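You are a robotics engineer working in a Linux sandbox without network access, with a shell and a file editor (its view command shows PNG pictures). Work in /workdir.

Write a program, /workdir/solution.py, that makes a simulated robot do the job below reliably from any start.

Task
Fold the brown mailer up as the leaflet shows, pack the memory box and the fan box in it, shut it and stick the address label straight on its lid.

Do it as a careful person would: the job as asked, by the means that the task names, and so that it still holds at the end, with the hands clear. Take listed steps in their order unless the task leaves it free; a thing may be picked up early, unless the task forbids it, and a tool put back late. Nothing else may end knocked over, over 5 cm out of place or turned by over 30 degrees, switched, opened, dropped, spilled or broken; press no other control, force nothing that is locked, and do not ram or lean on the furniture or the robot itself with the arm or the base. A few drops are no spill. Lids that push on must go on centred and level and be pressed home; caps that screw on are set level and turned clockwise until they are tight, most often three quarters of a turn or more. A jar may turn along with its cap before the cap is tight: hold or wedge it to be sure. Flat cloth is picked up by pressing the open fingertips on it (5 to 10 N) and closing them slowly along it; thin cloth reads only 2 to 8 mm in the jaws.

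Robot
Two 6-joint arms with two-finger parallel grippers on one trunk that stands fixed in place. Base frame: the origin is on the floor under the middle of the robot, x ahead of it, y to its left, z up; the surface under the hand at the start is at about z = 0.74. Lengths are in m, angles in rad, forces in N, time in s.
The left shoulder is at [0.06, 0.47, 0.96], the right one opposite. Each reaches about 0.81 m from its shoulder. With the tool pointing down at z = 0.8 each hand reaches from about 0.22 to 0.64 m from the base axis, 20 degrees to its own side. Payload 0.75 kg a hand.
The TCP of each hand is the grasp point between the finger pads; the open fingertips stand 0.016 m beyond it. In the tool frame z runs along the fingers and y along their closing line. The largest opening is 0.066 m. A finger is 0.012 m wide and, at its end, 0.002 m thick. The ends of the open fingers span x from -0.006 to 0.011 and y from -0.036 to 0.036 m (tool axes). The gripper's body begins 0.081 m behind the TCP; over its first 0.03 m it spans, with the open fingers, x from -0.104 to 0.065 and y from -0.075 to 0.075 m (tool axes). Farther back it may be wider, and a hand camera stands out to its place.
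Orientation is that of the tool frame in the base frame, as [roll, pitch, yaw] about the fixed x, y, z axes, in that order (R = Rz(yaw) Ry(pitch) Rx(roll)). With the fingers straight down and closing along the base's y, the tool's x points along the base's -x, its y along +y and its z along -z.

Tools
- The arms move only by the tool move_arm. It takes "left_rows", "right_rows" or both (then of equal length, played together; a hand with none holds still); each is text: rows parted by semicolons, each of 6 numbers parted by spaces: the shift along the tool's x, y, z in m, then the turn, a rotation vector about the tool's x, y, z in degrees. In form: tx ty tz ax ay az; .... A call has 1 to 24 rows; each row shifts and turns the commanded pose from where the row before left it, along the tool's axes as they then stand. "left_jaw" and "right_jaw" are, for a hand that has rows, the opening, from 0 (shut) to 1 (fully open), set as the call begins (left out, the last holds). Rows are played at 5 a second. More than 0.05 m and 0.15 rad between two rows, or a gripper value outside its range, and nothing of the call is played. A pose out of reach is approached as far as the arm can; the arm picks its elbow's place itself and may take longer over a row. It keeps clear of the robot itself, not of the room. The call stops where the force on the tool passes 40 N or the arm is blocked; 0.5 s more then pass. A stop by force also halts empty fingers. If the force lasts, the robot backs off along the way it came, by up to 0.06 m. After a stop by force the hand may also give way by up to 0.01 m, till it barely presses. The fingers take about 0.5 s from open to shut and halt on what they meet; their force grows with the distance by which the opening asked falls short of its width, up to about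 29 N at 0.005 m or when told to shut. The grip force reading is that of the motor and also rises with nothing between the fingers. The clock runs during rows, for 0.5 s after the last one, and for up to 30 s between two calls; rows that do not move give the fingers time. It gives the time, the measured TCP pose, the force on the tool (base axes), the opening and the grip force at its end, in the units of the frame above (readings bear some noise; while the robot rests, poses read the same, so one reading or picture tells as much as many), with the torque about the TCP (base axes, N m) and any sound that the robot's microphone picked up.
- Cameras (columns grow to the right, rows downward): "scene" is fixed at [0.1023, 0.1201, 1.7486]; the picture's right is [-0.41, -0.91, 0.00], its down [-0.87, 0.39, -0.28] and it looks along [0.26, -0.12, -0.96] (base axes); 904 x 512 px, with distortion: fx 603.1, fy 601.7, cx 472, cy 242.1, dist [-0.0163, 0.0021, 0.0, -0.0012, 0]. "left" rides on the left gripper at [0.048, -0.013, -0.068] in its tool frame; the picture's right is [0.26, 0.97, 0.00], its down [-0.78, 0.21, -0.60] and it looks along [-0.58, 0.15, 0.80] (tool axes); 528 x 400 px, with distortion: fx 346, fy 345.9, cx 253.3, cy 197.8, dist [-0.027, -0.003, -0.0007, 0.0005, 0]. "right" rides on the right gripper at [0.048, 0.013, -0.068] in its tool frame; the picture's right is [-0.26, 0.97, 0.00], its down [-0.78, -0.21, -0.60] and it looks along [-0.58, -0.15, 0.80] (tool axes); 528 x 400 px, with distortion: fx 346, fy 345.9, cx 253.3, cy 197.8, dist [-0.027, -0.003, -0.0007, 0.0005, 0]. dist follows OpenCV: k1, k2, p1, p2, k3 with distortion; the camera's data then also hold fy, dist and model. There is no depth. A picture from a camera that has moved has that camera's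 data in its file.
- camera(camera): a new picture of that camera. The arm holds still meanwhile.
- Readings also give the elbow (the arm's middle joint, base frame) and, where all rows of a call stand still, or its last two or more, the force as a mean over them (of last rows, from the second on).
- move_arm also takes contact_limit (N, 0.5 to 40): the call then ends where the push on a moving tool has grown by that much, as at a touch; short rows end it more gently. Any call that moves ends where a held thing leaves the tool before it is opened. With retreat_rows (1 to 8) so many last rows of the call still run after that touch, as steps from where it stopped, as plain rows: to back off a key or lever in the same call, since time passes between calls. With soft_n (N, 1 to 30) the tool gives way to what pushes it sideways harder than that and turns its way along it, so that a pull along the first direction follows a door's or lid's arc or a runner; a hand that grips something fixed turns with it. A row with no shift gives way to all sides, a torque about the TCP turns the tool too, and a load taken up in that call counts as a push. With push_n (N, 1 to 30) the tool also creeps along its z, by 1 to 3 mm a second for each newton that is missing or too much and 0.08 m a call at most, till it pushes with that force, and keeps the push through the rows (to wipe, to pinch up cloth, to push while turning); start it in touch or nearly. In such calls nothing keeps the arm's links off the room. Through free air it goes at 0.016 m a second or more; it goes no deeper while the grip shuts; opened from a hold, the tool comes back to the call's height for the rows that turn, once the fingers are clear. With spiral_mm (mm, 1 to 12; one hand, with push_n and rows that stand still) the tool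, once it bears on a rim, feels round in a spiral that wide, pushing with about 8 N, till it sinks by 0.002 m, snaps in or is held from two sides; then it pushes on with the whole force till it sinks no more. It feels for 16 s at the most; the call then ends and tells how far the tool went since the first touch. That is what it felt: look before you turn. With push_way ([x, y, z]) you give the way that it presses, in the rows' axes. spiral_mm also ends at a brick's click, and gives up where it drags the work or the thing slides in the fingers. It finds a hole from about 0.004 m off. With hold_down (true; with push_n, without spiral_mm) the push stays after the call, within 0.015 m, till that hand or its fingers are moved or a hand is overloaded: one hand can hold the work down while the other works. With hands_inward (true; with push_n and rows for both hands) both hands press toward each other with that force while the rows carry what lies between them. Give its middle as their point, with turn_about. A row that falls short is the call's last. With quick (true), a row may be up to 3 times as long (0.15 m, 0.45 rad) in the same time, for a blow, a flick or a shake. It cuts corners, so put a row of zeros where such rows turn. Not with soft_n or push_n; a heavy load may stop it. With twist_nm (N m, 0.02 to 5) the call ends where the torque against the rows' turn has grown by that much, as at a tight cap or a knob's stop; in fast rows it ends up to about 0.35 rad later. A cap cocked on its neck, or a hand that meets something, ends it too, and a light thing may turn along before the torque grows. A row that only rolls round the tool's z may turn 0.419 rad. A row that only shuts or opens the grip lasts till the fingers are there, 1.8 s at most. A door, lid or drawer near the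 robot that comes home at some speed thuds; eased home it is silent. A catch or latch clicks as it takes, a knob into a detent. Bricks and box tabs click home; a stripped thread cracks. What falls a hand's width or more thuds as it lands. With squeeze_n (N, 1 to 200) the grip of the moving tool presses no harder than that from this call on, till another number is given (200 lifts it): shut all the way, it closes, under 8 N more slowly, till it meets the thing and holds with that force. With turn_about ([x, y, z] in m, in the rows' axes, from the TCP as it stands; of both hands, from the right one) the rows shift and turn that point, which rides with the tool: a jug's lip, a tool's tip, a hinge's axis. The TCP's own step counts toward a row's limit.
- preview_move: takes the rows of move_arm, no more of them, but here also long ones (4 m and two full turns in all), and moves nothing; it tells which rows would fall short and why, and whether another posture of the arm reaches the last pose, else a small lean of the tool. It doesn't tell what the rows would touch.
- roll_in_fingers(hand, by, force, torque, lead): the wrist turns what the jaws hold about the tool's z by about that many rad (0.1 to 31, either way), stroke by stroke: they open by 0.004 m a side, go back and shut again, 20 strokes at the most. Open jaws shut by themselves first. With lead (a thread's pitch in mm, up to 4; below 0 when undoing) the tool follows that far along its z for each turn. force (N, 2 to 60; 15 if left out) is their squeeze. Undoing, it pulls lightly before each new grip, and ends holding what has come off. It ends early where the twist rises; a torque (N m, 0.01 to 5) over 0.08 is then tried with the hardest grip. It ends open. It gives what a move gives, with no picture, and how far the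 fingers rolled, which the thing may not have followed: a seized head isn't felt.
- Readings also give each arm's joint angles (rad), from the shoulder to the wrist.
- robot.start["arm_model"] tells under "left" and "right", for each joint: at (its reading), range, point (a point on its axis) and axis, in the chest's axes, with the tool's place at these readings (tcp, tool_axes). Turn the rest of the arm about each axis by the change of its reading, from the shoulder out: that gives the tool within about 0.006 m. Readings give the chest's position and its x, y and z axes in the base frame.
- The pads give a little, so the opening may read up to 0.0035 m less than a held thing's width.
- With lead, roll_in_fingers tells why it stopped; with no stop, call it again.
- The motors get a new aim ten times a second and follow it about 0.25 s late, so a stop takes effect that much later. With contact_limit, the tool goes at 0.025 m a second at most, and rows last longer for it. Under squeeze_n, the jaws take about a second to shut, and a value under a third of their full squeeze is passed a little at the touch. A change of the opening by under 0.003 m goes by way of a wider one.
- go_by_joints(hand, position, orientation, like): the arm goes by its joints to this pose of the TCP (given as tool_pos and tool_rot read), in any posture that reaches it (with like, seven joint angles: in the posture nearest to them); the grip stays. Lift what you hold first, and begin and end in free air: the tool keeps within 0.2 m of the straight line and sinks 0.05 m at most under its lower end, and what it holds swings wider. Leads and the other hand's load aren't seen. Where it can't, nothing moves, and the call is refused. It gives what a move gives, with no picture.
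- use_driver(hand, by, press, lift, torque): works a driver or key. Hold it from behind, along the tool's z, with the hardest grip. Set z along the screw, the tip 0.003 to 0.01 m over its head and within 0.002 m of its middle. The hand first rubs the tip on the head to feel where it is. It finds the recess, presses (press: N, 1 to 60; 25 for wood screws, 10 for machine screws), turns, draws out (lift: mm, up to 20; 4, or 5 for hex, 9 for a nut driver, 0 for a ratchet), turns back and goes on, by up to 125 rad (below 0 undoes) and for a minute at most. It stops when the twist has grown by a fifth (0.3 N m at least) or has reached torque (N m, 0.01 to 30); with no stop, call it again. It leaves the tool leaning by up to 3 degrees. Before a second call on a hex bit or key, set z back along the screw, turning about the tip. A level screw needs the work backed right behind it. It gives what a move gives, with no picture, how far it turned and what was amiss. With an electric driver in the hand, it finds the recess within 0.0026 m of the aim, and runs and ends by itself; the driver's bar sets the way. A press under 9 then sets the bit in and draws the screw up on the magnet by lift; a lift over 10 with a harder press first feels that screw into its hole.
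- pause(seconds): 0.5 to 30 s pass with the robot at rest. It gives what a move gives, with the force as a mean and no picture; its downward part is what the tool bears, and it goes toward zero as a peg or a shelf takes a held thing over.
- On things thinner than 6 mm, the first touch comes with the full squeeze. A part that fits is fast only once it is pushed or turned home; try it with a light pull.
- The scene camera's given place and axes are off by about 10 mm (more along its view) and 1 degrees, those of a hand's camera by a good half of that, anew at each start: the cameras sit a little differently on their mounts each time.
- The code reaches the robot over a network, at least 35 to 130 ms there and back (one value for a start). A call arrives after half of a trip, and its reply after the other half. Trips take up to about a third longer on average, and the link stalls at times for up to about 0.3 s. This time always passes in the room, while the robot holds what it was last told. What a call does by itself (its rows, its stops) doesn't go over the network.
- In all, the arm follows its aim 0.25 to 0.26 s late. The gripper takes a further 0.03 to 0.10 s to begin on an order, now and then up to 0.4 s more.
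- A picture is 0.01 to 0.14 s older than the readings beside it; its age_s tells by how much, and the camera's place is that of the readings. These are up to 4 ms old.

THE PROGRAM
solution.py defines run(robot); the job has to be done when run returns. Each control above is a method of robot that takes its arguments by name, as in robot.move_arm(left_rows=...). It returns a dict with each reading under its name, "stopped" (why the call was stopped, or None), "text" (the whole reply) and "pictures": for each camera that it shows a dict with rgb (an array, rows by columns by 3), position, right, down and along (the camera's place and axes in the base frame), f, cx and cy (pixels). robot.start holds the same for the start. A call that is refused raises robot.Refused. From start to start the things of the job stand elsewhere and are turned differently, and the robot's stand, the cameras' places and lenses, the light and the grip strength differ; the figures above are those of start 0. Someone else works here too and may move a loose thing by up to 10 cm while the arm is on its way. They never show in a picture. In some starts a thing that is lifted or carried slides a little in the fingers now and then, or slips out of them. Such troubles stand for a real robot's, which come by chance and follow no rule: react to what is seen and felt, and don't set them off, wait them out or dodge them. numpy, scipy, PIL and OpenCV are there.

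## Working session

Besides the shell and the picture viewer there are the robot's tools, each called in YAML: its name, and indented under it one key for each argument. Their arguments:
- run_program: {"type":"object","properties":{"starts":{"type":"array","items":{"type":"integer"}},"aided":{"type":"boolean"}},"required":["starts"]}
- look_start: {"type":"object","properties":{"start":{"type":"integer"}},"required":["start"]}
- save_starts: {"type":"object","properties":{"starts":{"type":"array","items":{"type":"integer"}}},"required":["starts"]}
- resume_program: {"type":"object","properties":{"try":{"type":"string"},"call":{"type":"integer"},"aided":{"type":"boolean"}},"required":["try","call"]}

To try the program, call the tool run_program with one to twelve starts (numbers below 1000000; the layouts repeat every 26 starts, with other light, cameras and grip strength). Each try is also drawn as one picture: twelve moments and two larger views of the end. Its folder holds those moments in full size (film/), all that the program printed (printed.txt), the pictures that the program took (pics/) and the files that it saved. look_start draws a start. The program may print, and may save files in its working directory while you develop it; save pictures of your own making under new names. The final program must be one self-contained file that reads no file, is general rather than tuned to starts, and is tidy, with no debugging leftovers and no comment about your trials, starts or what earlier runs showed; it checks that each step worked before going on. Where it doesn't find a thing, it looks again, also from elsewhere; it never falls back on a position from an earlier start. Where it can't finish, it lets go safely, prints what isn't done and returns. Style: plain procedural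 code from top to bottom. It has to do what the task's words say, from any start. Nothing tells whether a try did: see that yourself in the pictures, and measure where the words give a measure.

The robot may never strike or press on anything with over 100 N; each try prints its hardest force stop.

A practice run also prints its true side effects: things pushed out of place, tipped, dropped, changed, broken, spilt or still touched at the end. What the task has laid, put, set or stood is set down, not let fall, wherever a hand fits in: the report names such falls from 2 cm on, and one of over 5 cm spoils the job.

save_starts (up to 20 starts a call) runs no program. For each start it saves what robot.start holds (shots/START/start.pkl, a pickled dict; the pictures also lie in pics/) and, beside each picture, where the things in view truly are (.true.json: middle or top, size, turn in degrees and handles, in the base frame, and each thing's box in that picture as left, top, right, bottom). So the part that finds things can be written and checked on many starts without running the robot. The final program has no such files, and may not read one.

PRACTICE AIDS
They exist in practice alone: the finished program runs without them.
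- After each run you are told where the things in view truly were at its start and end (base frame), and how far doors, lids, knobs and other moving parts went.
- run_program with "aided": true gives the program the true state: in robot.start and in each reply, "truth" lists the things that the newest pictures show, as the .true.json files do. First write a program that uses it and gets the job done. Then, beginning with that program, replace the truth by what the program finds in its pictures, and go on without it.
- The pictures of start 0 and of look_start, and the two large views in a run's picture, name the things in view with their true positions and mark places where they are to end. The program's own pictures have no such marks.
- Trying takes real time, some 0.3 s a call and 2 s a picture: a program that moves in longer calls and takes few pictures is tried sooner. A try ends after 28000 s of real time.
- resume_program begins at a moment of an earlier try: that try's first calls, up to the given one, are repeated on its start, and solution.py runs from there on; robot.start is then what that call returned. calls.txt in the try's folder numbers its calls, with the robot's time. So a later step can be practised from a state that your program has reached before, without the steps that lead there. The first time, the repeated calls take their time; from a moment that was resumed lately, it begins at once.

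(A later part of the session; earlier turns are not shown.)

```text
truly, parts that move: brown mailer front wall turns from 90 (shut) to 0 (open) degrees: 0 at the start, 0 to 146.1 on the way, 85.2 at the end; brown mailer left front ear turns from 90 (shut) to 0 (open) degrees: -0 at the start, -21.8 to 140 on the way, 89.5 at the end; brown mailer left outer wall turns from 90 (shut) to 0 (open) degrees: -0 at the start, -0.4 to 90.4 on the way, 89.6 at the end; brown mailer left wall top turns from 90 (shut) to 0 (open) degrees: 0 at the start, -0.6 to 95 on the way, 92.2 at the end; brown mailer right inner wall turns from 90 (shut) to 0 (open) degrees: 0 at the start, 0 to 111.9 on the way, 86.2 at the end; brown mailer back wall turns from 90 (shut) to 0 (open) degrees: -0 at the start, -0.1 to 150.7 on the way, 90 at the end; brown mailer left back ear turns from 90 (shut) to 0 (open) degrees: 0 at the start, -38.1 to 144.1 on the way, 89.5 at the end; brown mailer left inner wall turns from 90 (shut) to 0 (open) degrees: 0 at the start, 0 to 110.8 on the way, 87.2 at the end

start 168: the program ran to its end; ended at 1807 s after 912 calls; force stops 0; side effects: none; picture: runs/074_start168/film.png
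truly, at the start (base frame, m): brown mailer middle [0.314, 0.224, 0.741], turned -87.0 degrees; memory box middle [0.409, -0.04, 0.748], turned -161.0 degrees; brown mailer inside top [0.318, 0.224, 0.743], turned -87.0 degrees; fan box middle [0.406, -0.139, 0.751], turned -8.0 degrees; address label middle [0.331, -0.268, 0.815], turned -101.0 degrees; brown mailer right outer wall middle [0.321, 0.096, 0.741], turned to -0.0 degrees (shut 90.0, open 0.0); label feeder middle [0.356, -0.272, 0.777], turned -101.0 degrees; brown mailer right wall top middle [0.323, 0.059, 0.741], turned to 0.0 degrees (shut 90.0, open 0.0); brown mailer right front ear middle [0.231, 0.104, 0.741], turned to -0.0 degrees (shut 90.0, open 0.0); brown mailer right back ear middle [0.409, 0.114, 0.741], turned to 0.0 degrees (shut 90.0, open 0.0); brown mailer front wall middle [0.224, 0.219, 0.741], turned to -0.0 degrees (shut 90.0, open 0.0); brown mailer back wall middle [0.405, 0.229, 0.741], turned to -0.0 degrees (shut 90.0, open 0.0); brown mailer right inner wall middle [0.325, 0.022, 0.741], turned to 0.0 degrees (shut 90.0, open 0.0); brown mailer right lid wing middle [0.499, 0.126, 0.741], turned to 0.0 degrees (shut 90.0, open 0.0); brown mailer lid middle [0.493, 0.233, 0.741], turned to -0.0 degrees (shut 90.0, open 0.0); brown mailer left outer wall middle [0.307, 0.351, 0.741], turned to -0.0 degrees (shut 90.0, open 0.0)
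truly, at the end (base frame, m): brown mailer middle [0.385, 0.17, 0.741], turned -73.0 degrees; address label middle [0.389, 0.151, 0.809], turned -72.0 degrees; brown mailer lid middle [0.387, 0.171, 0.807], turned to 92.9 degrees (shut 90.0, open 0.0); label feeder middle [0.356, -0.272, 0.777], turned -101.0 degrees; brown mailer right wall top middle [0.411, 0.084, 0.809], turned to 94.6 degrees (shut 90.0, open 0.0); brown mailer left wall top middle [0.358, 0.256, 0.809], turned to 92.5 degrees (shut 90.0, open 0.0); brown mailer back wall middle [0.439, 0.187, 0.776], turned to 89.5 degrees (shut 90.0, open 0.0); brown mailer right lid wing middle [0.411, 0.094, 0.782], turned to 93.9 degrees (shut 90.0, open 0.0); brown mailer left lid wing middle [0.364, 0.248, 0.782], turned to 93.2 degrees (shut 90.0, open 0.0); brown mailer tuck flap middle [0.334, 0.154, 0.774], turned to 86.4 degrees (shut 90.0, open 0.0); brown mailer front wall middle [0.328, 0.153, 0.775], turned to 85.2 degrees (shut 90.0, open 0.0); brown mailer right inner wall middle [0.41, 0.087, 0.775], turned to 84.7 degrees (shut 90.0, open 0.0); brown mailer left inner wall middle [0.359, 0.253, 0.776], turned to 86.9 degrees (shut 90.0, open 0.0); brown mailer right outer wall middle [0.412, 0.081, 0.776], turned to 89.6 degrees (shut 90.0, open 0.0); brown mailer left outer wall middle [0.357, 0.259, 0.776], turned to 89.6 degrees (shut 90.0, open 0.0); brown mailer right front ear middle [0.378, 0.074, 0.776], turned to 89.5 degrees (shut 90.0, open 0.0)
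truly, parts that move: brown mailer right outer wall turns from 90 (shut) to 0 (open) degrees: -0 at the start, -3.6 to 90.4 on the way, 89.6 at the end; brown mailer right wall top turns from 90 (shut) to 0 (open) degrees: 0 at the start, -0.5 to 95.3 on the way, 94.6 at the end; brown mailer right front ear turns from 90 (shut) to 0 (open) degrees: -0 at the start, -18.8 to 149.7 on the way, 89.5 at the end; brown mailer right back ear turns from 90 (shut) to 0 (open) degrees: 0 at the start, -17.4 to 139.4 on the way, 89.5 at the end; brown mailer front wall turns from 90 (shut) to 0 (open) degrees: -0 at the start, -0 to 144.9 on the way, 85.2 at the end; brown mailer back wall turns from 90 (shut) to 0 (open) degrees: -0 at the start, -0.2 to 150.3 on the way, 89.5 at the end; brown mailer right inner wall turns from 90 (shut) to 0 (open) degrees: 0 at the start, 0 to 111.9 on the way, 84.7 at the end; brown mailer right lid wing turns from 90 (shut) to 0 (open) degrees: 0 at the start, 0 to 158.1 on the way, 93.9 at the end

start 177: the program ran to its end; ended at 1639 s after 856 calls; force stops 0; side effects: none; picture: runs/074_start177/film.png
truly, at the start (base frame, m): brown mailer middle [0.353, 0.404, 0.741], turned -97.0 degrees; memory box middle [0.347, 0.097, 0.748], turned -171.0 degrees; brown mailer inside top [0.357, 0.404, 0.743], turned -97.0 degrees; fan box middle [0.327, -0.018, 0.751], turned -156.0 degrees; address label middle [0.342, -0.154, 0.815], turned -78.0 degrees; label feeder middle [0.367, -0.148, 0.777], turned -78.0 degrees; brown mailer right inner wall middle [0.327, 0.204, 0.741], turned to 0.0 degrees (shut 90.0, open 0.0); brown mailer front wall middle [0.264, 0.416, 0.741], turned to 0.0 degrees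 (shut 90.0, open 0.0); brown mailer left outer wall middle [0.369, 0.531, 0.741], turned to -0.0 degrees (shut 90.0, open 0.0); brown mailer left front ear middle [0.279, 0.53, 0.741], turned to -0.0 degrees (shut 90.0, open 0.0); brown mailer back wall middle [0.443, 0.393, 0.741], turned to -0.0 degrees (shut 90.0, open 0.0); brown mailer right wall top middle [0.332, 0.241, 0.741], turned to 0.0 degrees (shut 90.0, open 0.0); brown mailer left wall top middle [0.374, 0.568, 0.741], turned to 0.0 degrees (shut 90.0, open 0.0); brown mailer right front ear middle [0.25, 0.302, 0.741], turned to -0.0 degrees (shut 90.0, open 0.0); brown mailer left back ear middle [0.456, 0.507, 0.741], turned to 0.0 degrees (shut 90.0, open 0.0); brown mailer right outer wall middle [0.337, 0.278, 0.741], turned to -0.0 degrees (shut 90.0, open 0.0)
truly, at the end (base frame, m): address label middle [0.385, 0.149, 0.809], turned -73.0 degrees; brown mailer lid middle [0.386, 0.171, 0.807], turned to 94.5 degrees (shut 90.0, open 0.0); brown mailer right wall top middle [0.407, 0.083, 0.809], turned to 93.5 degrees (shut 90.0, open 0.0); brown mailer left wall top middle [0.358, 0.256, 0.809], turned to 91.4 degrees (shut 90.0, open 0.0); brown mailer right lid wing middle [0.41, 0.094, 0.782], turned to 94.2 degrees (shut 90.0, open 0.0); brown mailer back wall middle [0.438, 0.185, 0.776], turned to 87.9 degrees (shut 90.0, open 0.0); brown mailer right inner wall middle [0.406, 0.086, 0.776], turned to 85.8 degrees (shut 90.0, open 0.0); brown mailer tuck flap middle [0.332, 0.155, 0.774], turned to 84.7 degrees (shut 90.0, open 0.0); brown mailer right back ear middle [0.439, 0.092, 0.775], turned to 89.5 degrees (shut 90.0, open 0.0); brown mailer right outer wall middle [0.408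, 0.08, 0.776], turned to 89.6 degrees (shut 90.0, open 0.0); brown mailer front wall middle [0.325, 0.153, 0.775], turned to 84.9 degrees (shut 90.0, open 0.0); brown mailer right front ear middle [0.374, 0.073, 0.776], turned to 89.5 degrees (shut 90.0, open 0.0); brown mailer left inner wall middle [0.359, 0.253, 0.776], turned to 88.0 degrees (shut 90.0, open 0.0); brown mailer left outer wall middle [0.357, 0.26, 0.776], turned to 89.6 degrees (shut 90.0, open 0.0); brown mailer left front ear middle [0.325, 0.247, 0.776], turned to 89.5 degrees (shut 90.0, open 0.0); label feeder middle [0.367, -0.148, 0.777], turned -78.0 degrees
truly, parts that move: brown mailer right inner wall turns from 90 (shut) to 0 (open) degrees: 0 at the start, 0 to 112.4 on the way, 85.8 at the end; brown mailer front wall turns from 90 (shut) to 0 (open) degrees: 0 at the start, 0 to 145.8 on the way, 84.9 at the end; brown mailer left outer wall turns from 90 (shut) to 0 (open) degrees: -0 at the start, -1.1 to 90.7 on the way, 89.6 at the end; brown mailer left front ear turns from 90 (shut) to 0 (open) degrees: -0 at the start, -21.3 to 141.1 on the way, 89.5 at the end; brown mailer back wall turns from 90 (shut) to 0 (open) degrees: -0 at the start, -0.1 to 143.8 on the way, 87.9 at the end; brown mailer right wall top turns from 90 (shut) to 0 (open) degrees: 0 at the start, -0.5 to 94.6 on the way, 93.5 at the end; brown mailer left wall top turns from 90 (shut) to 0 (open) degrees: 0 at the start, -1 to 93.8 on the way, 91.4 at the end; brown mailer right front ear turns from 90 (shut) to 0 (open) degrees: -0 at the start, -21.3 to 148.3 on the way, 89.5 at the end

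start 178: the program ran to its end; ended at 1600 s after 804 calls; force stops 0; side effects: none; picture: runs/074_start178/film.png
truly, at the start (base frame, m): brown mailer middle [0.404, 0.285, 0.741], turned -58.0 degrees; memory box middle [0.357, -0.013, 0.748], turned -111.0 degrees; brown mailer inside top [0.408, 0.287, 0.743], turned -58.0 degrees; fan box middle [0.316, -0.151, 0.751], turned -1.0 degrees; address label middle [0.387, -0.272, 0.815], turned -93.0 degrees; brown mailer front wall middle [0.328, 0.238, 0.741], turned to 0.0 degrees (shut 90.0, open 0.0); brown mailer right outer wall middle [0.472, 0.177, 0.741], turned to -0.0 degrees (shut 90.0, open 0.0); brown mailer back wall middle [0.481, 0.333, 0.741], turned to -0.0 degrees (shut 90.0, open 0.0); brown mailer right front ear middle [0.389, 0.141, 0.741], turned to -0.0 degrees (shut 90.0, open 0.0); brown mailer right back ear middle [0.541, 0.235, 0.741], turned to 0.0 degrees (shut 90.0, open 0.0); brown mailer right wall top middle [0.491, 0.145, 0.741], turned to 0.0 degrees (shut 90.0, open 0.0); brown mailer left outer wall middle [0.337, 0.394, 0.741], turned to -0.0 degrees (shut 90.0, open 0.0); brown mailer left front ear middle [0.268, 0.336, 0.741], turned to -0.0 degrees (shut 90.0, open 0.0); brown mailer right inner wall middle [0.511, 0.114, 0.741], turned to 0.0 degrees (shut 90.0, open 0.0); brown mailer left back ear middle [0.419, 0.43, 0.741], turned to 0.0 degrees (shut 90.0, open 0.0); brown mailer left wall top middle [0.317, 0.425, 0.741], turned to 0.0 degrees (shut 90.0, open 0.0)
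truly, at the end (base frame, m): brown mailer middle [0.383, 0.156, 0.741], turned -76.0 degrees; address label middle [0.383, 0.135, 0.809], turned -75.0 degrees; brown mailer lid middle [0.385, 0.157, 0.807], turned to 93.5 degrees (shut 90.0, open 0.0); brown mailer right wall top middle [0.405, 0.069, 0.809], turned to 94.1 degrees (shut 90.0, open 0.0); brown mailer left wall top middle [0.36, 0.243, 0.809], turned to 92.8 degrees (shut 90.0, open 0.0); brown mailer back wall middle [0.438, 0.17, 0.776], turned to 88.9 degrees (shut 90.0, open 0.0); brown mailer right lid wing middle [0.406, 0.079, 0.782], turned to 94.0 degrees (shut 90.0, open 0.0); brown mailer tuck flap middle [0.332, 0.143, 0.774], turned to 85.8 degrees (shut 90.0, open 0.0); brown mailer front wall middle [0.325, 0.141, 0.775], turned to 85.3 degrees (shut 90.0, open 0.0); brown mailer left lid wing middle [0.367, 0.236, 0.782], turned to 91.0 degrees (shut 90.0, open 0.0); brown mailer right inner wall middle [0.404, 0.072, 0.776], turned to 85.3 degrees (shut 90.0, open 0.0); brown mailer right outer wall middle [0.406, 0.065, 0.776], turned to 89.6 degrees (shut 90.0, open 0.0); brown mailer right front ear middle [0.372, 0.06, 0.776], turned to 89.5 degrees (shut 90.0, open 0.0); brown mailer left inner wall middle [0.361, 0.24, 0.776], turned to 86.6 degrees (shut 90.0, open 0.0); brown mailer left outer wall middle [0.36, 0.247, 0.776], turned to 89.6 degrees (shut 90.0, open 0.0); brown mailer left front ear middle [0.327, 0.235, 0.776], turned to 89.5 degrees (shut 90.0, open 0.0)
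truly, parts that move: brown mailer front wall turns from 90 (shut) to 0 (open) degrees: 0 at the start, 0 to 145.7 on the way, 85.3 at the end; brown mailer right outer wall turns from 90 (shut) to 0 (open) degrees: -0 at the start, -0.8 to 90.4 on the way, 89.6 at the end; brown mailer back wall turns from 90 (shut) to 0 (open) degrees: -0 at the start, -0.1 to 152.5 on the way, 88.9 at the end; brown mailer right front ear turns from 90 (shut) to 0 (open) degrees: -0 at the start, -20.9 to 152.6 on the way, 89.5 at the end; brown mailer right back ear turns from 90 (shut) to 0 (open) degrees: 0 at the start, -25.6 to 140.3 on the way, 89.5 at the end; brown mailer right wall top turns from 90 (shut) to 0 (open) degrees: 0 at the start, -0.5 to 95.5 on the way, 94.1 at the end; brown mailer left outer wall turns from 90 (shut) to 0 (open) degrees: -0 at the start, -0.7 to 90.4 on the way, 89.6 at the end; brown mailer left front ear turns from 90 (shut) to 0 (open) degrees: -0 at the start, -20.9 to 141.5 on the way, 89.5 at the end

start 179: the program ran to its end; ended at 1079 s after 504 calls; force stops 3, the hardest at 47 N; side effects: none; picture: runs/074_start179/film.png
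truly, at the start (base frame, m): brown mailer middle [0.391, 0.336, 0.741], turned -102.0 degrees; memory box middle [0.496, -0.046, 0.748], turned -89.0 degrees; brown mailer inside top [0.394, 0.335, 0.743], turned -102.0 degrees; fan box middle [0.394, -0.017, 0.751], turned 61.0 degrees; address label middle [0.44, -0.218, 0.815], turned -100.0 degrees; brown mailer right outer wall middle [0.365, 0.211, 0.741], turned to -0.0 degrees (shut 90.0, open 0.0); brown mailer right wall top middle [0.357, 0.174, 0.741], turned to 0.0 degrees (shut 90.0, open 0.0); brown mailer right back ear middle [0.455, 0.205, 0.741], turned to 0.0 degrees (shut 90.0, open 0.0); brown mailer right front ear middle [0.28, 0.241, 0.741], turned to -0.0 degrees (shut 90.0, open 0.0); brown mailer back wall middle [0.479, 0.318, 0.741], turned to -0.0 degrees (shut 90.0, open 0.0); brown mailer front wall middle [0.302, 0.354, 0.741], turned to 0.0 degrees (shut 90.0, open 0.0); brown mailer right inner wall middle [0.35, 0.138, 0.741], turned to 0.0 degrees (shut 90.0, open 0.0); brown mailer right lid wing middle [0.545, 0.195, 0.741], turned to 0.0 degrees (shut 90.0, open 0.0); brown mailer lid middle [0.566, 0.3, 0.741], turned to -0.0 degrees (shut 90.0, open 0.0); brown mailer left outer wall middle [0.416, 0.461, 0.741], turned to -0.0 degrees (shut 90.0, open 0.0); brown mailer left back ear middle [0.501, 0.431, 0.741], turned to 0.0 degrees (shut 90.0, open 0.0)
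truly, at the end (base frame, m): brown mailer middle [0.383, 0.271, 0.741], turned 68.0 degrees; memory box middle [0.496, -0.046, 0.748], turned -89.0 degrees; brown mailer inside top [0.379, 0.273, 0.743], turned 68.0 degrees; fan box middle [0.394, -0.017, 0.751], turned 61.0 degrees; address label middle [0.44, -0.218, 0.815], turned -100.0 degrees; brown mailer tuck flap middle [0.315, 0.298, 0.949], turned to 0.0 degrees (shut 90.0, open 0.0); brown mailer lid middle [0.321, 0.296, 0.864], turned to -0.0 degrees (shut 90.0, open 0.0); brown mailer left lid wing middle [0.282, 0.196, 0.864], turned to 0.4 degrees (shut 90.0, open 0.0); brown mailer right lid wing middle [0.36, 0.395, 0.864], turned to -1.3 degrees (shut 90.0, open 0.0); brown mailer back wall middle [0.328, 0.293, 0.776], turned to 85.4 degrees (shut 90.0, open 0.0); brown mailer right inner wall middle [0.43, 0.39, 0.832], turned to 1.4 degrees (shut 90.0, open 0.0); brown mailer left wall top middle [0.35, 0.187, 0.809], turned to 93.7 degrees (shut 90.0, open 0.0); label feeder middle [0.465, -0.223, 0.777], turned -100.0 degrees; brown mailer right back ear middle [0.385, 0.369, 0.776], turned to 84.5 degrees (shut 90.0, open 0.0); brown mailer right wall top middle [0.433, 0.398, 0.797], turned to 53.3 degrees (shut 90.0, open 0.0); brown mailer left outer wall middle [0.348, 0.184, 0.776], turned to 89.6 degrees (shut 90.0, open 0.0)
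truly, parts that move: brown mailer right outer wall turns from 90 (shut) to 0 (open) degrees: -0 at the start, -0.7 to 90.4 on the way, 50.6 at the end; brown mailer right wall top turns from 90 (shut) to 0 (open) degrees: 0 at the start, -0.6 to 95.3 on the way, 53.3 at the end; brown mailer right back ear turns from 90 (shut) to 0 (open) degrees: 0 at the start, -19.3 to 142.7 on the way, 84.5 at the end; brown mailer right front ear turns from 90 (shut) to 0 (open) degrees: -0 at the start, -19.4 to 146.9 on the way, 87 at the end; brown mailer back wall turns from 90 (shut) to 0 (open) degrees: -0 at the start, -0.1 to 148.5 on the way, 85.4 at the end; brown mailer front wall turns from 90 (shut) to 0 (open) degrees: 0 at the start, 0 to 145.1 on the way, 85.3 at the end; brown mailer right inner wall turns from 90 (shut) to 0 (open) degrees: 0 at the start, 0 to 12 on the way, 1.4 at the end; brown mailer right lid wing turns from 90 (shut) to 0 (open) degrees: 0 at the start, -1.4 to 0.5 on the way, -1.3 at the end
FAILED fold_right_side

start 180: the program ran to its end; ended at 1662 s after 820 calls; force stops 0; side effects: none; picture: runs/074_start180/film.png
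truly, at the start (base frame, m): brown mailer middle [0.417, 0.27, 0.741], turned -67.0 degrees; memory box middle [0.383, -0.01, 0.748], turned 140.0 degrees; brown mailer inside top [0.42, 0.271, 0.743], turned -67.0 degrees; fan box middle [0.524, -0.045, 0.751], turned 158.0 degrees; address label middle [0.417, -0.18, 0.815], turned -87.0 degrees; brown mailer front wall middle [0.334, 0.234, 0.741], turned to 0.0 degrees (shut 90.0, open 0.0); label feeder middle [0.443, -0.178, 0.777], turned -87.0 degrees; brown mailer right front ear middle [0.381, 0.129, 0.741], turned to -0.0 degrees (shut 90.0, open 0.0); brown mailer left front ear middle [0.289, 0.34, 0.741], turned to -0.0 degrees (shut 90.0, open 0.0); brown mailer right outer wall middle [0.468, 0.153, 0.741], turned to -0.0 degrees (shut 90.0, open 0.0); brown mailer left outer wall middle [0.366, 0.387, 0.741], turned to -0.0 degrees (shut 90.0, open 0.0); brown mailer right wall top middle [0.482, 0.118, 0.741], turned to 0.0 degrees (shut 90.0, open 0.0); brown mailer back wall middle [0.5, 0.306, 0.741], turned to -0.0 degrees (shut 90.0, open 0.0); brown mailer right back ear middle [0.544, 0.2, 0.741], turned to 0.0 degrees (shut 90.0, open 0.0); brown mailer left wall top middle [0.351, 0.421, 0.741], turned to 0.0 degrees (shut 90.0, open 0.0); brown mailer right inner wall middle [0.497, 0.085, 0.741], turned to 0.0 degrees (shut 90.0, open 0.0)
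truly, at the end (base frame, m): address label middle [0.395, 0.154, 0.809], turned -73.0 degrees; brown mailer lid middle [0.389, 0.175, 0.807], turned to 93.6 degrees (shut 90.0, open 0.0); brown mailer right wall top middle [0.412, 0.088, 0.809], turned to 94.7 degrees (shut 90.0, open 0.0); brown mailer tuck flap middle [0.336, 0.159, 0.774], turned to 85.7 degrees (shut 90.0, open 0.0); brown mailer front wall middle [0.329, 0.158, 0.775], turned to 85.2 degrees (shut 90.0, open 0.0); brown mailer right lid wing middle [0.413, 0.099, 0.782], turned to 94.5 degrees (shut 90.0, open 0.0); brown mailer left wall top middle [0.36, 0.261, 0.809], turned to 92.2 degrees (shut 90.0, open 0.0); brown mailer right front ear middle [0.379, 0.078, 0.776], turned to 89.5 degrees (shut 90.0, open 0.0); brown mailer right inner wall middle [0.411, 0.092, 0.775], turned to 84.7 degrees (shut 90.0, open 0.0); brown mailer right outer wall middle [0.413, 0.085, 0.776], turned to 89.6 degrees (shut 90.0, open 0.0); brown mailer back wall middle [0.441, 0.191, 0.776], turned to 88.8 degrees (shut 90.0, open 0.0); brown mailer left lid wing middle [0.367, 0.252, 0.782], turned to 95.7 degrees (shut 90.0, open 0.0); brown mailer left front ear middle [0.327, 0.251, 0.776], turned to 89.5 degrees (shut 90.0, open 0.0); brown mailer left inner wall middle [0.361, 0.257, 0.776], turned to 87.2 degrees (shut 90.0, open 0.0); brown mailer left outer wall middle [0.359, 0.264, 0.776], turned to 89.6 degrees (shut 90.0, open 0.0); label feeder middle [0.443, -0.178, 0.777], turned -87.0 degrees
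truly, parts that move: brown mailer front wall turns from 90 (shut) to 0 (open) degrees: 0 at the start, 0 to 146.5 on the way, 85.2 at the end; brown mailer right front ear turns from 90 (shut) to 0 (open) degrees: -0 at the start, -23.1 to 148.9 on the way, 89.5 at the end; brown mailer left front ear turns from 90 (shut) to 0 (open) degrees: -0 at the start, -23.1 to 139.2 on the way, 89.5 at the end; brown mailer right outer wall turns from 90 (shut) to 0 (open) degrees: -0 at the start, -0.8 to 90.4 on the way, 89.6 at the end; brown mailer left outer wall turns from 90 (shut) to 0 (open) degrees: -0 at the start, -0.6 to 90.4 on the way, 89.6 at the end; brown mailer right wall top turns from 90 (shut) to 0 (open) degrees: 0 at the start, -0.6 to 98 on the way, 94.7 at the end; brown mailer back wall turns from 90 (shut) to 0 (open) degrees: -0 at the start, -0.1 to 150.8 on the way, 88.8 at the end; brown mailer right back ear turns from 90 (shut) to 0 (open) degrees: 0 at the start, -38.7 to 142.5 on the way, 89.5 at the end

start 181: the program ran to its end; ended at 969 s after 485 calls; force stops 0; side effects: mailer right inner is still touched; picture: runs/074_start181/film.png
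truly, at the start (base frame, m): brown mailer middle [0.404, 0.244, 0.741], turned -95.0 degrees; memory box middle [0.479, -0.156, 0.748], turned 93.0 degrees; brown mailer inside top [0.408, 0.244, 0.743], turned -95.0 degrees; fan box middle [0.366, -0.147, 0.751], turned 158.0 degrees; address label middle [0.394, -0.305, 0.815], turned -93.0 degrees; brown mailer front wall middle [0.314, 0.251, 0.741], turned to 0.0 degrees (shut 90.0, open 0.0); brown mailer right front ear middle [0.306, 0.137, 0.741], turned to -0.0 degrees (shut 90.0, open 0.0); brown mailer right outer wall middle [0.393, 0.117, 0.741], turned to -0.0 degrees (shut 90.0, open 0.0); label feeder middle [0.42, -0.306, 0.777], turned -93.0 degrees; brown mailer back wall middle [0.494, 0.236, 0.741], turned to -0.0 degrees (shut 90.0, open 0.0); brown mailer right wall top middle [0.39, 0.08, 0.741], turned to 0.0 degrees (shut 90.0, open 0.0); brown mailer left front ear middle [0.325, 0.366, 0.741], turned to -0.0 degrees (shut 90.0, open 0.0); brown mailer right back ear middle [0.483, 0.122, 0.741], turned to 0.0 degrees (shut 90.0, open 0.0); brown mailer left outer wall middle [0.415, 0.371, 0.741], turned to -0.0 degrees (shut 90.0, open 0.0); brown mailer right inner wall middle [0.387, 0.043, 0.741], turned to 0.0 degrees (shut 90.0, open 0.0); brown mailer left back ear middle [0.502, 0.351, 0.741], turned to 0.0 degrees (shut 90.0, open 0.0)
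truly, at the end (base frame, m): brown mailer middle [0.411, 0.251, 0.742], turned -121.0 degrees; memory box middle [0.479, -0.156, 0.748], turned 93.0 degrees; brown mailer inside top [0.414, 0.249, 0.743], turned -121.0 degrees; fan box middle [0.366, -0.147, 0.751], turned 158.0 degrees; address label middle [0.394, -0.305, 0.815], turned -93.0 degrees; brown mailer right inner wall middle [0.308, 0.078, 0.741], turned to 0.6 degrees (shut 90.0, open 0.0); brown mailer right wall top middle [0.326, 0.109, 0.742], turned to -0.2 degrees (shut 90.0, open 0.0); brown mailer right outer wall middle [0.346, 0.141, 0.742], turned to -0.7 degrees (shut 90.0, open 0.0); brown mailer right front ear middle [0.298, 0.185, 0.774], turned to -5.2 degrees (shut 90.0, open 0.0); brown mailer right back ear middle [0.404, 0.121, 0.775], turned to -0.8 degrees (shut 90.0, open 0.0); brown mailer right lid wing middle [0.418, 0.122, 0.864], turned to 0.3 degrees (shut 90.0, open 0.0); brown mailer front wall middle [0.358, 0.282, 0.775], turned to 82.4 degrees (shut 90.0, open 0.0); brown mailer back wall middle [0.463, 0.22, 0.776], turned to 82.4 degrees (shut 90.0, open 0.0); brown mailer tuck flap middle [0.483, 0.209, 0.948], turned to 0.0 degrees (shut 90.0, open 0.0); brown mailer lid middle [0.473, 0.214, 0.864], turned to 0.3 degrees (shut 90.0, open 0.0); brown mailer left lid wing middle [0.528, 0.307, 0.863], turned to 0.7 degrees (shut 90.0, open 0.0)
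truly, parts that move: brown mailer front wall turns from 90 (shut) to 0 (open) degrees: 0 at the start, 0 to 144.4 on the way, 82.4 at the end; brown mailer right front ear turns from 90 (shut) to 0 (open) degrees: -0 at the start, -17.5 to -0 on the way, -5.2 at the end; brown mailer right outer wall turns from 90 (shut) to 0 (open) degrees: -0 at the start, -3.1 to 1.3 on the way, -0.7 at the end; brown mailer back wall turns from 90 (shut) to 0 (open) degrees: -0 at the start, -0.1 to 142.7 on the way, 82.4 at the end; brown mailer right wall top turns from 90 (shut) to 0 (open) degrees: 0 at the start, -0.8 to 1.5 on the way, -0.2 at the end; brown mailer left front ear turns from 90 (shut) to 0 (open) degrees: -0 at the start, -17.5 to 136 on the way, 89.5 at the end; brown mailer right back ear turns from 90 (shut) to 0 (open) degrees: 0 at the start, -13.7 to 0.5 on the way, -0.8 at the end; brown mailer left outer wall turns from 90 (shut) to 0 (open) degrees: -0 at the start, -0.6 to 90.4 on the way, 89.8 at the end
FAILED fold_left_side
```

```bash
cd /workdir; ls; dev/s 074 | cut -c1-400
```

```text
dev
pics
runs
shots
solution.py
start0
summ.py
074_start156 fm:78 ft:10 mr:24 ff:60 BAD#237 fb:66 BAD#250 BAD#266 BAD#288 fle:51 BAD#311 BAD#326 [(right hand): force on tool passed] BAD#349 BAD#365 BAD#392 fls:114 BAD#421 fre:59 frs:48 frw:22 p:178 s:102 ptl:14 sl:110
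074_start157 fm:86 ft:10 mr:2 ff:82 fb:65 fle:51 BAD#366 fls:80 [side wall is not in hand] [left arm does not reach] [left arm does not reach] [left arm does not reach] [left arm does not reach] [left arm does not reach] [left arm does not reach] [left arm does not reach] [left arm does not reach] [left arm does not reach] ath>.Failed: it did not work in several tries
074_start158 fm:82 ft:10 mr:23 ff:42 BAD#205 BAD#211 BAD#218 BAD#258 BAD#264 fb:115 fle:56 fls:124 fre:57 frs:47 frw:22 p:150 BAD#808 BAD#814 BAD#820 BAD#826 [mailer is not seen] BAD#835 BAD#841 BAD#848 BAD#854 <run_path>.Failed: the mailer is not seen <run_path>.Failed: the mailer is not seen
074_start165 fm:81 ft:10 mr:21 ff:57 fb:61 fle:51 fls:59 fre:50 frs:50 frw:22 p:159 s:101 ptl:13 sl:110
074_start166 fm:84 ft:20 mr:44 ff:58 fb:66 fle:50 fls:99 fre:56 frs:47 frw:23 [memory box slipped in fingers] [memory box slipped in fingers] BAD#678 BAD#713 p:170 BAD#729 s:98 ptl:14 sl:111
074_start167 fm:81 ft:10 mr:25 ff:55 fb:66 fle:50 fls:58 fre:49 frs:50 frw:22 p:91 s:104 ptl:13 sl:110
074_start168 fm:80 ft:10 mr:2 ff:108 fb:63 fle:51 fls:109 fre:49 frs:46 frw:22 p:141 s:106 ptl:15 sl:110
074_start177 fm:76 ft:10 mr:22 ff:133 fb:73 fle:51 fls:58 fre:50 frs:51 frw:23 p:88 s:98 ptl:13 sl:110
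074_start178 fm:75 ft:20 mr:24 ff:42 fb:62 fle:50 fls:58 fre:58 frs:48 frw:24 p:110 s:106 ptl:18 sl:109
074_start179 fm:75 ft:10 mr:2 ff:55 fb:62 fle:48 fls:60 fre:53 [(left hand): force on tool passed ] BAD#433 BAD#440 [(left hand): force on tool passed ] [(left hand): force on tool passed ] BAD#503 ath>.Failed: it did not work in several tries
074_start180 fm:76 ft:10 mr:27 ff:46 fb:66 fle:52 fls:59 fre:54 frs:48 frw:22 p:123 s:104 ptl:15 BAD#809 sl:118
074_start181 fm:72 ft:10 mr:2 ff:80 BAD#232 fb:69 BAD#245 BAD#261 BAD#281 fle:49 BAD#304 BAD#319 BAD#325 BAD#356 BAD#369 BAD#396 BAD#411 BAD#438 BAD#451 BAD#478 BAD#484 ath>.Failed: it did not work in several tries
```

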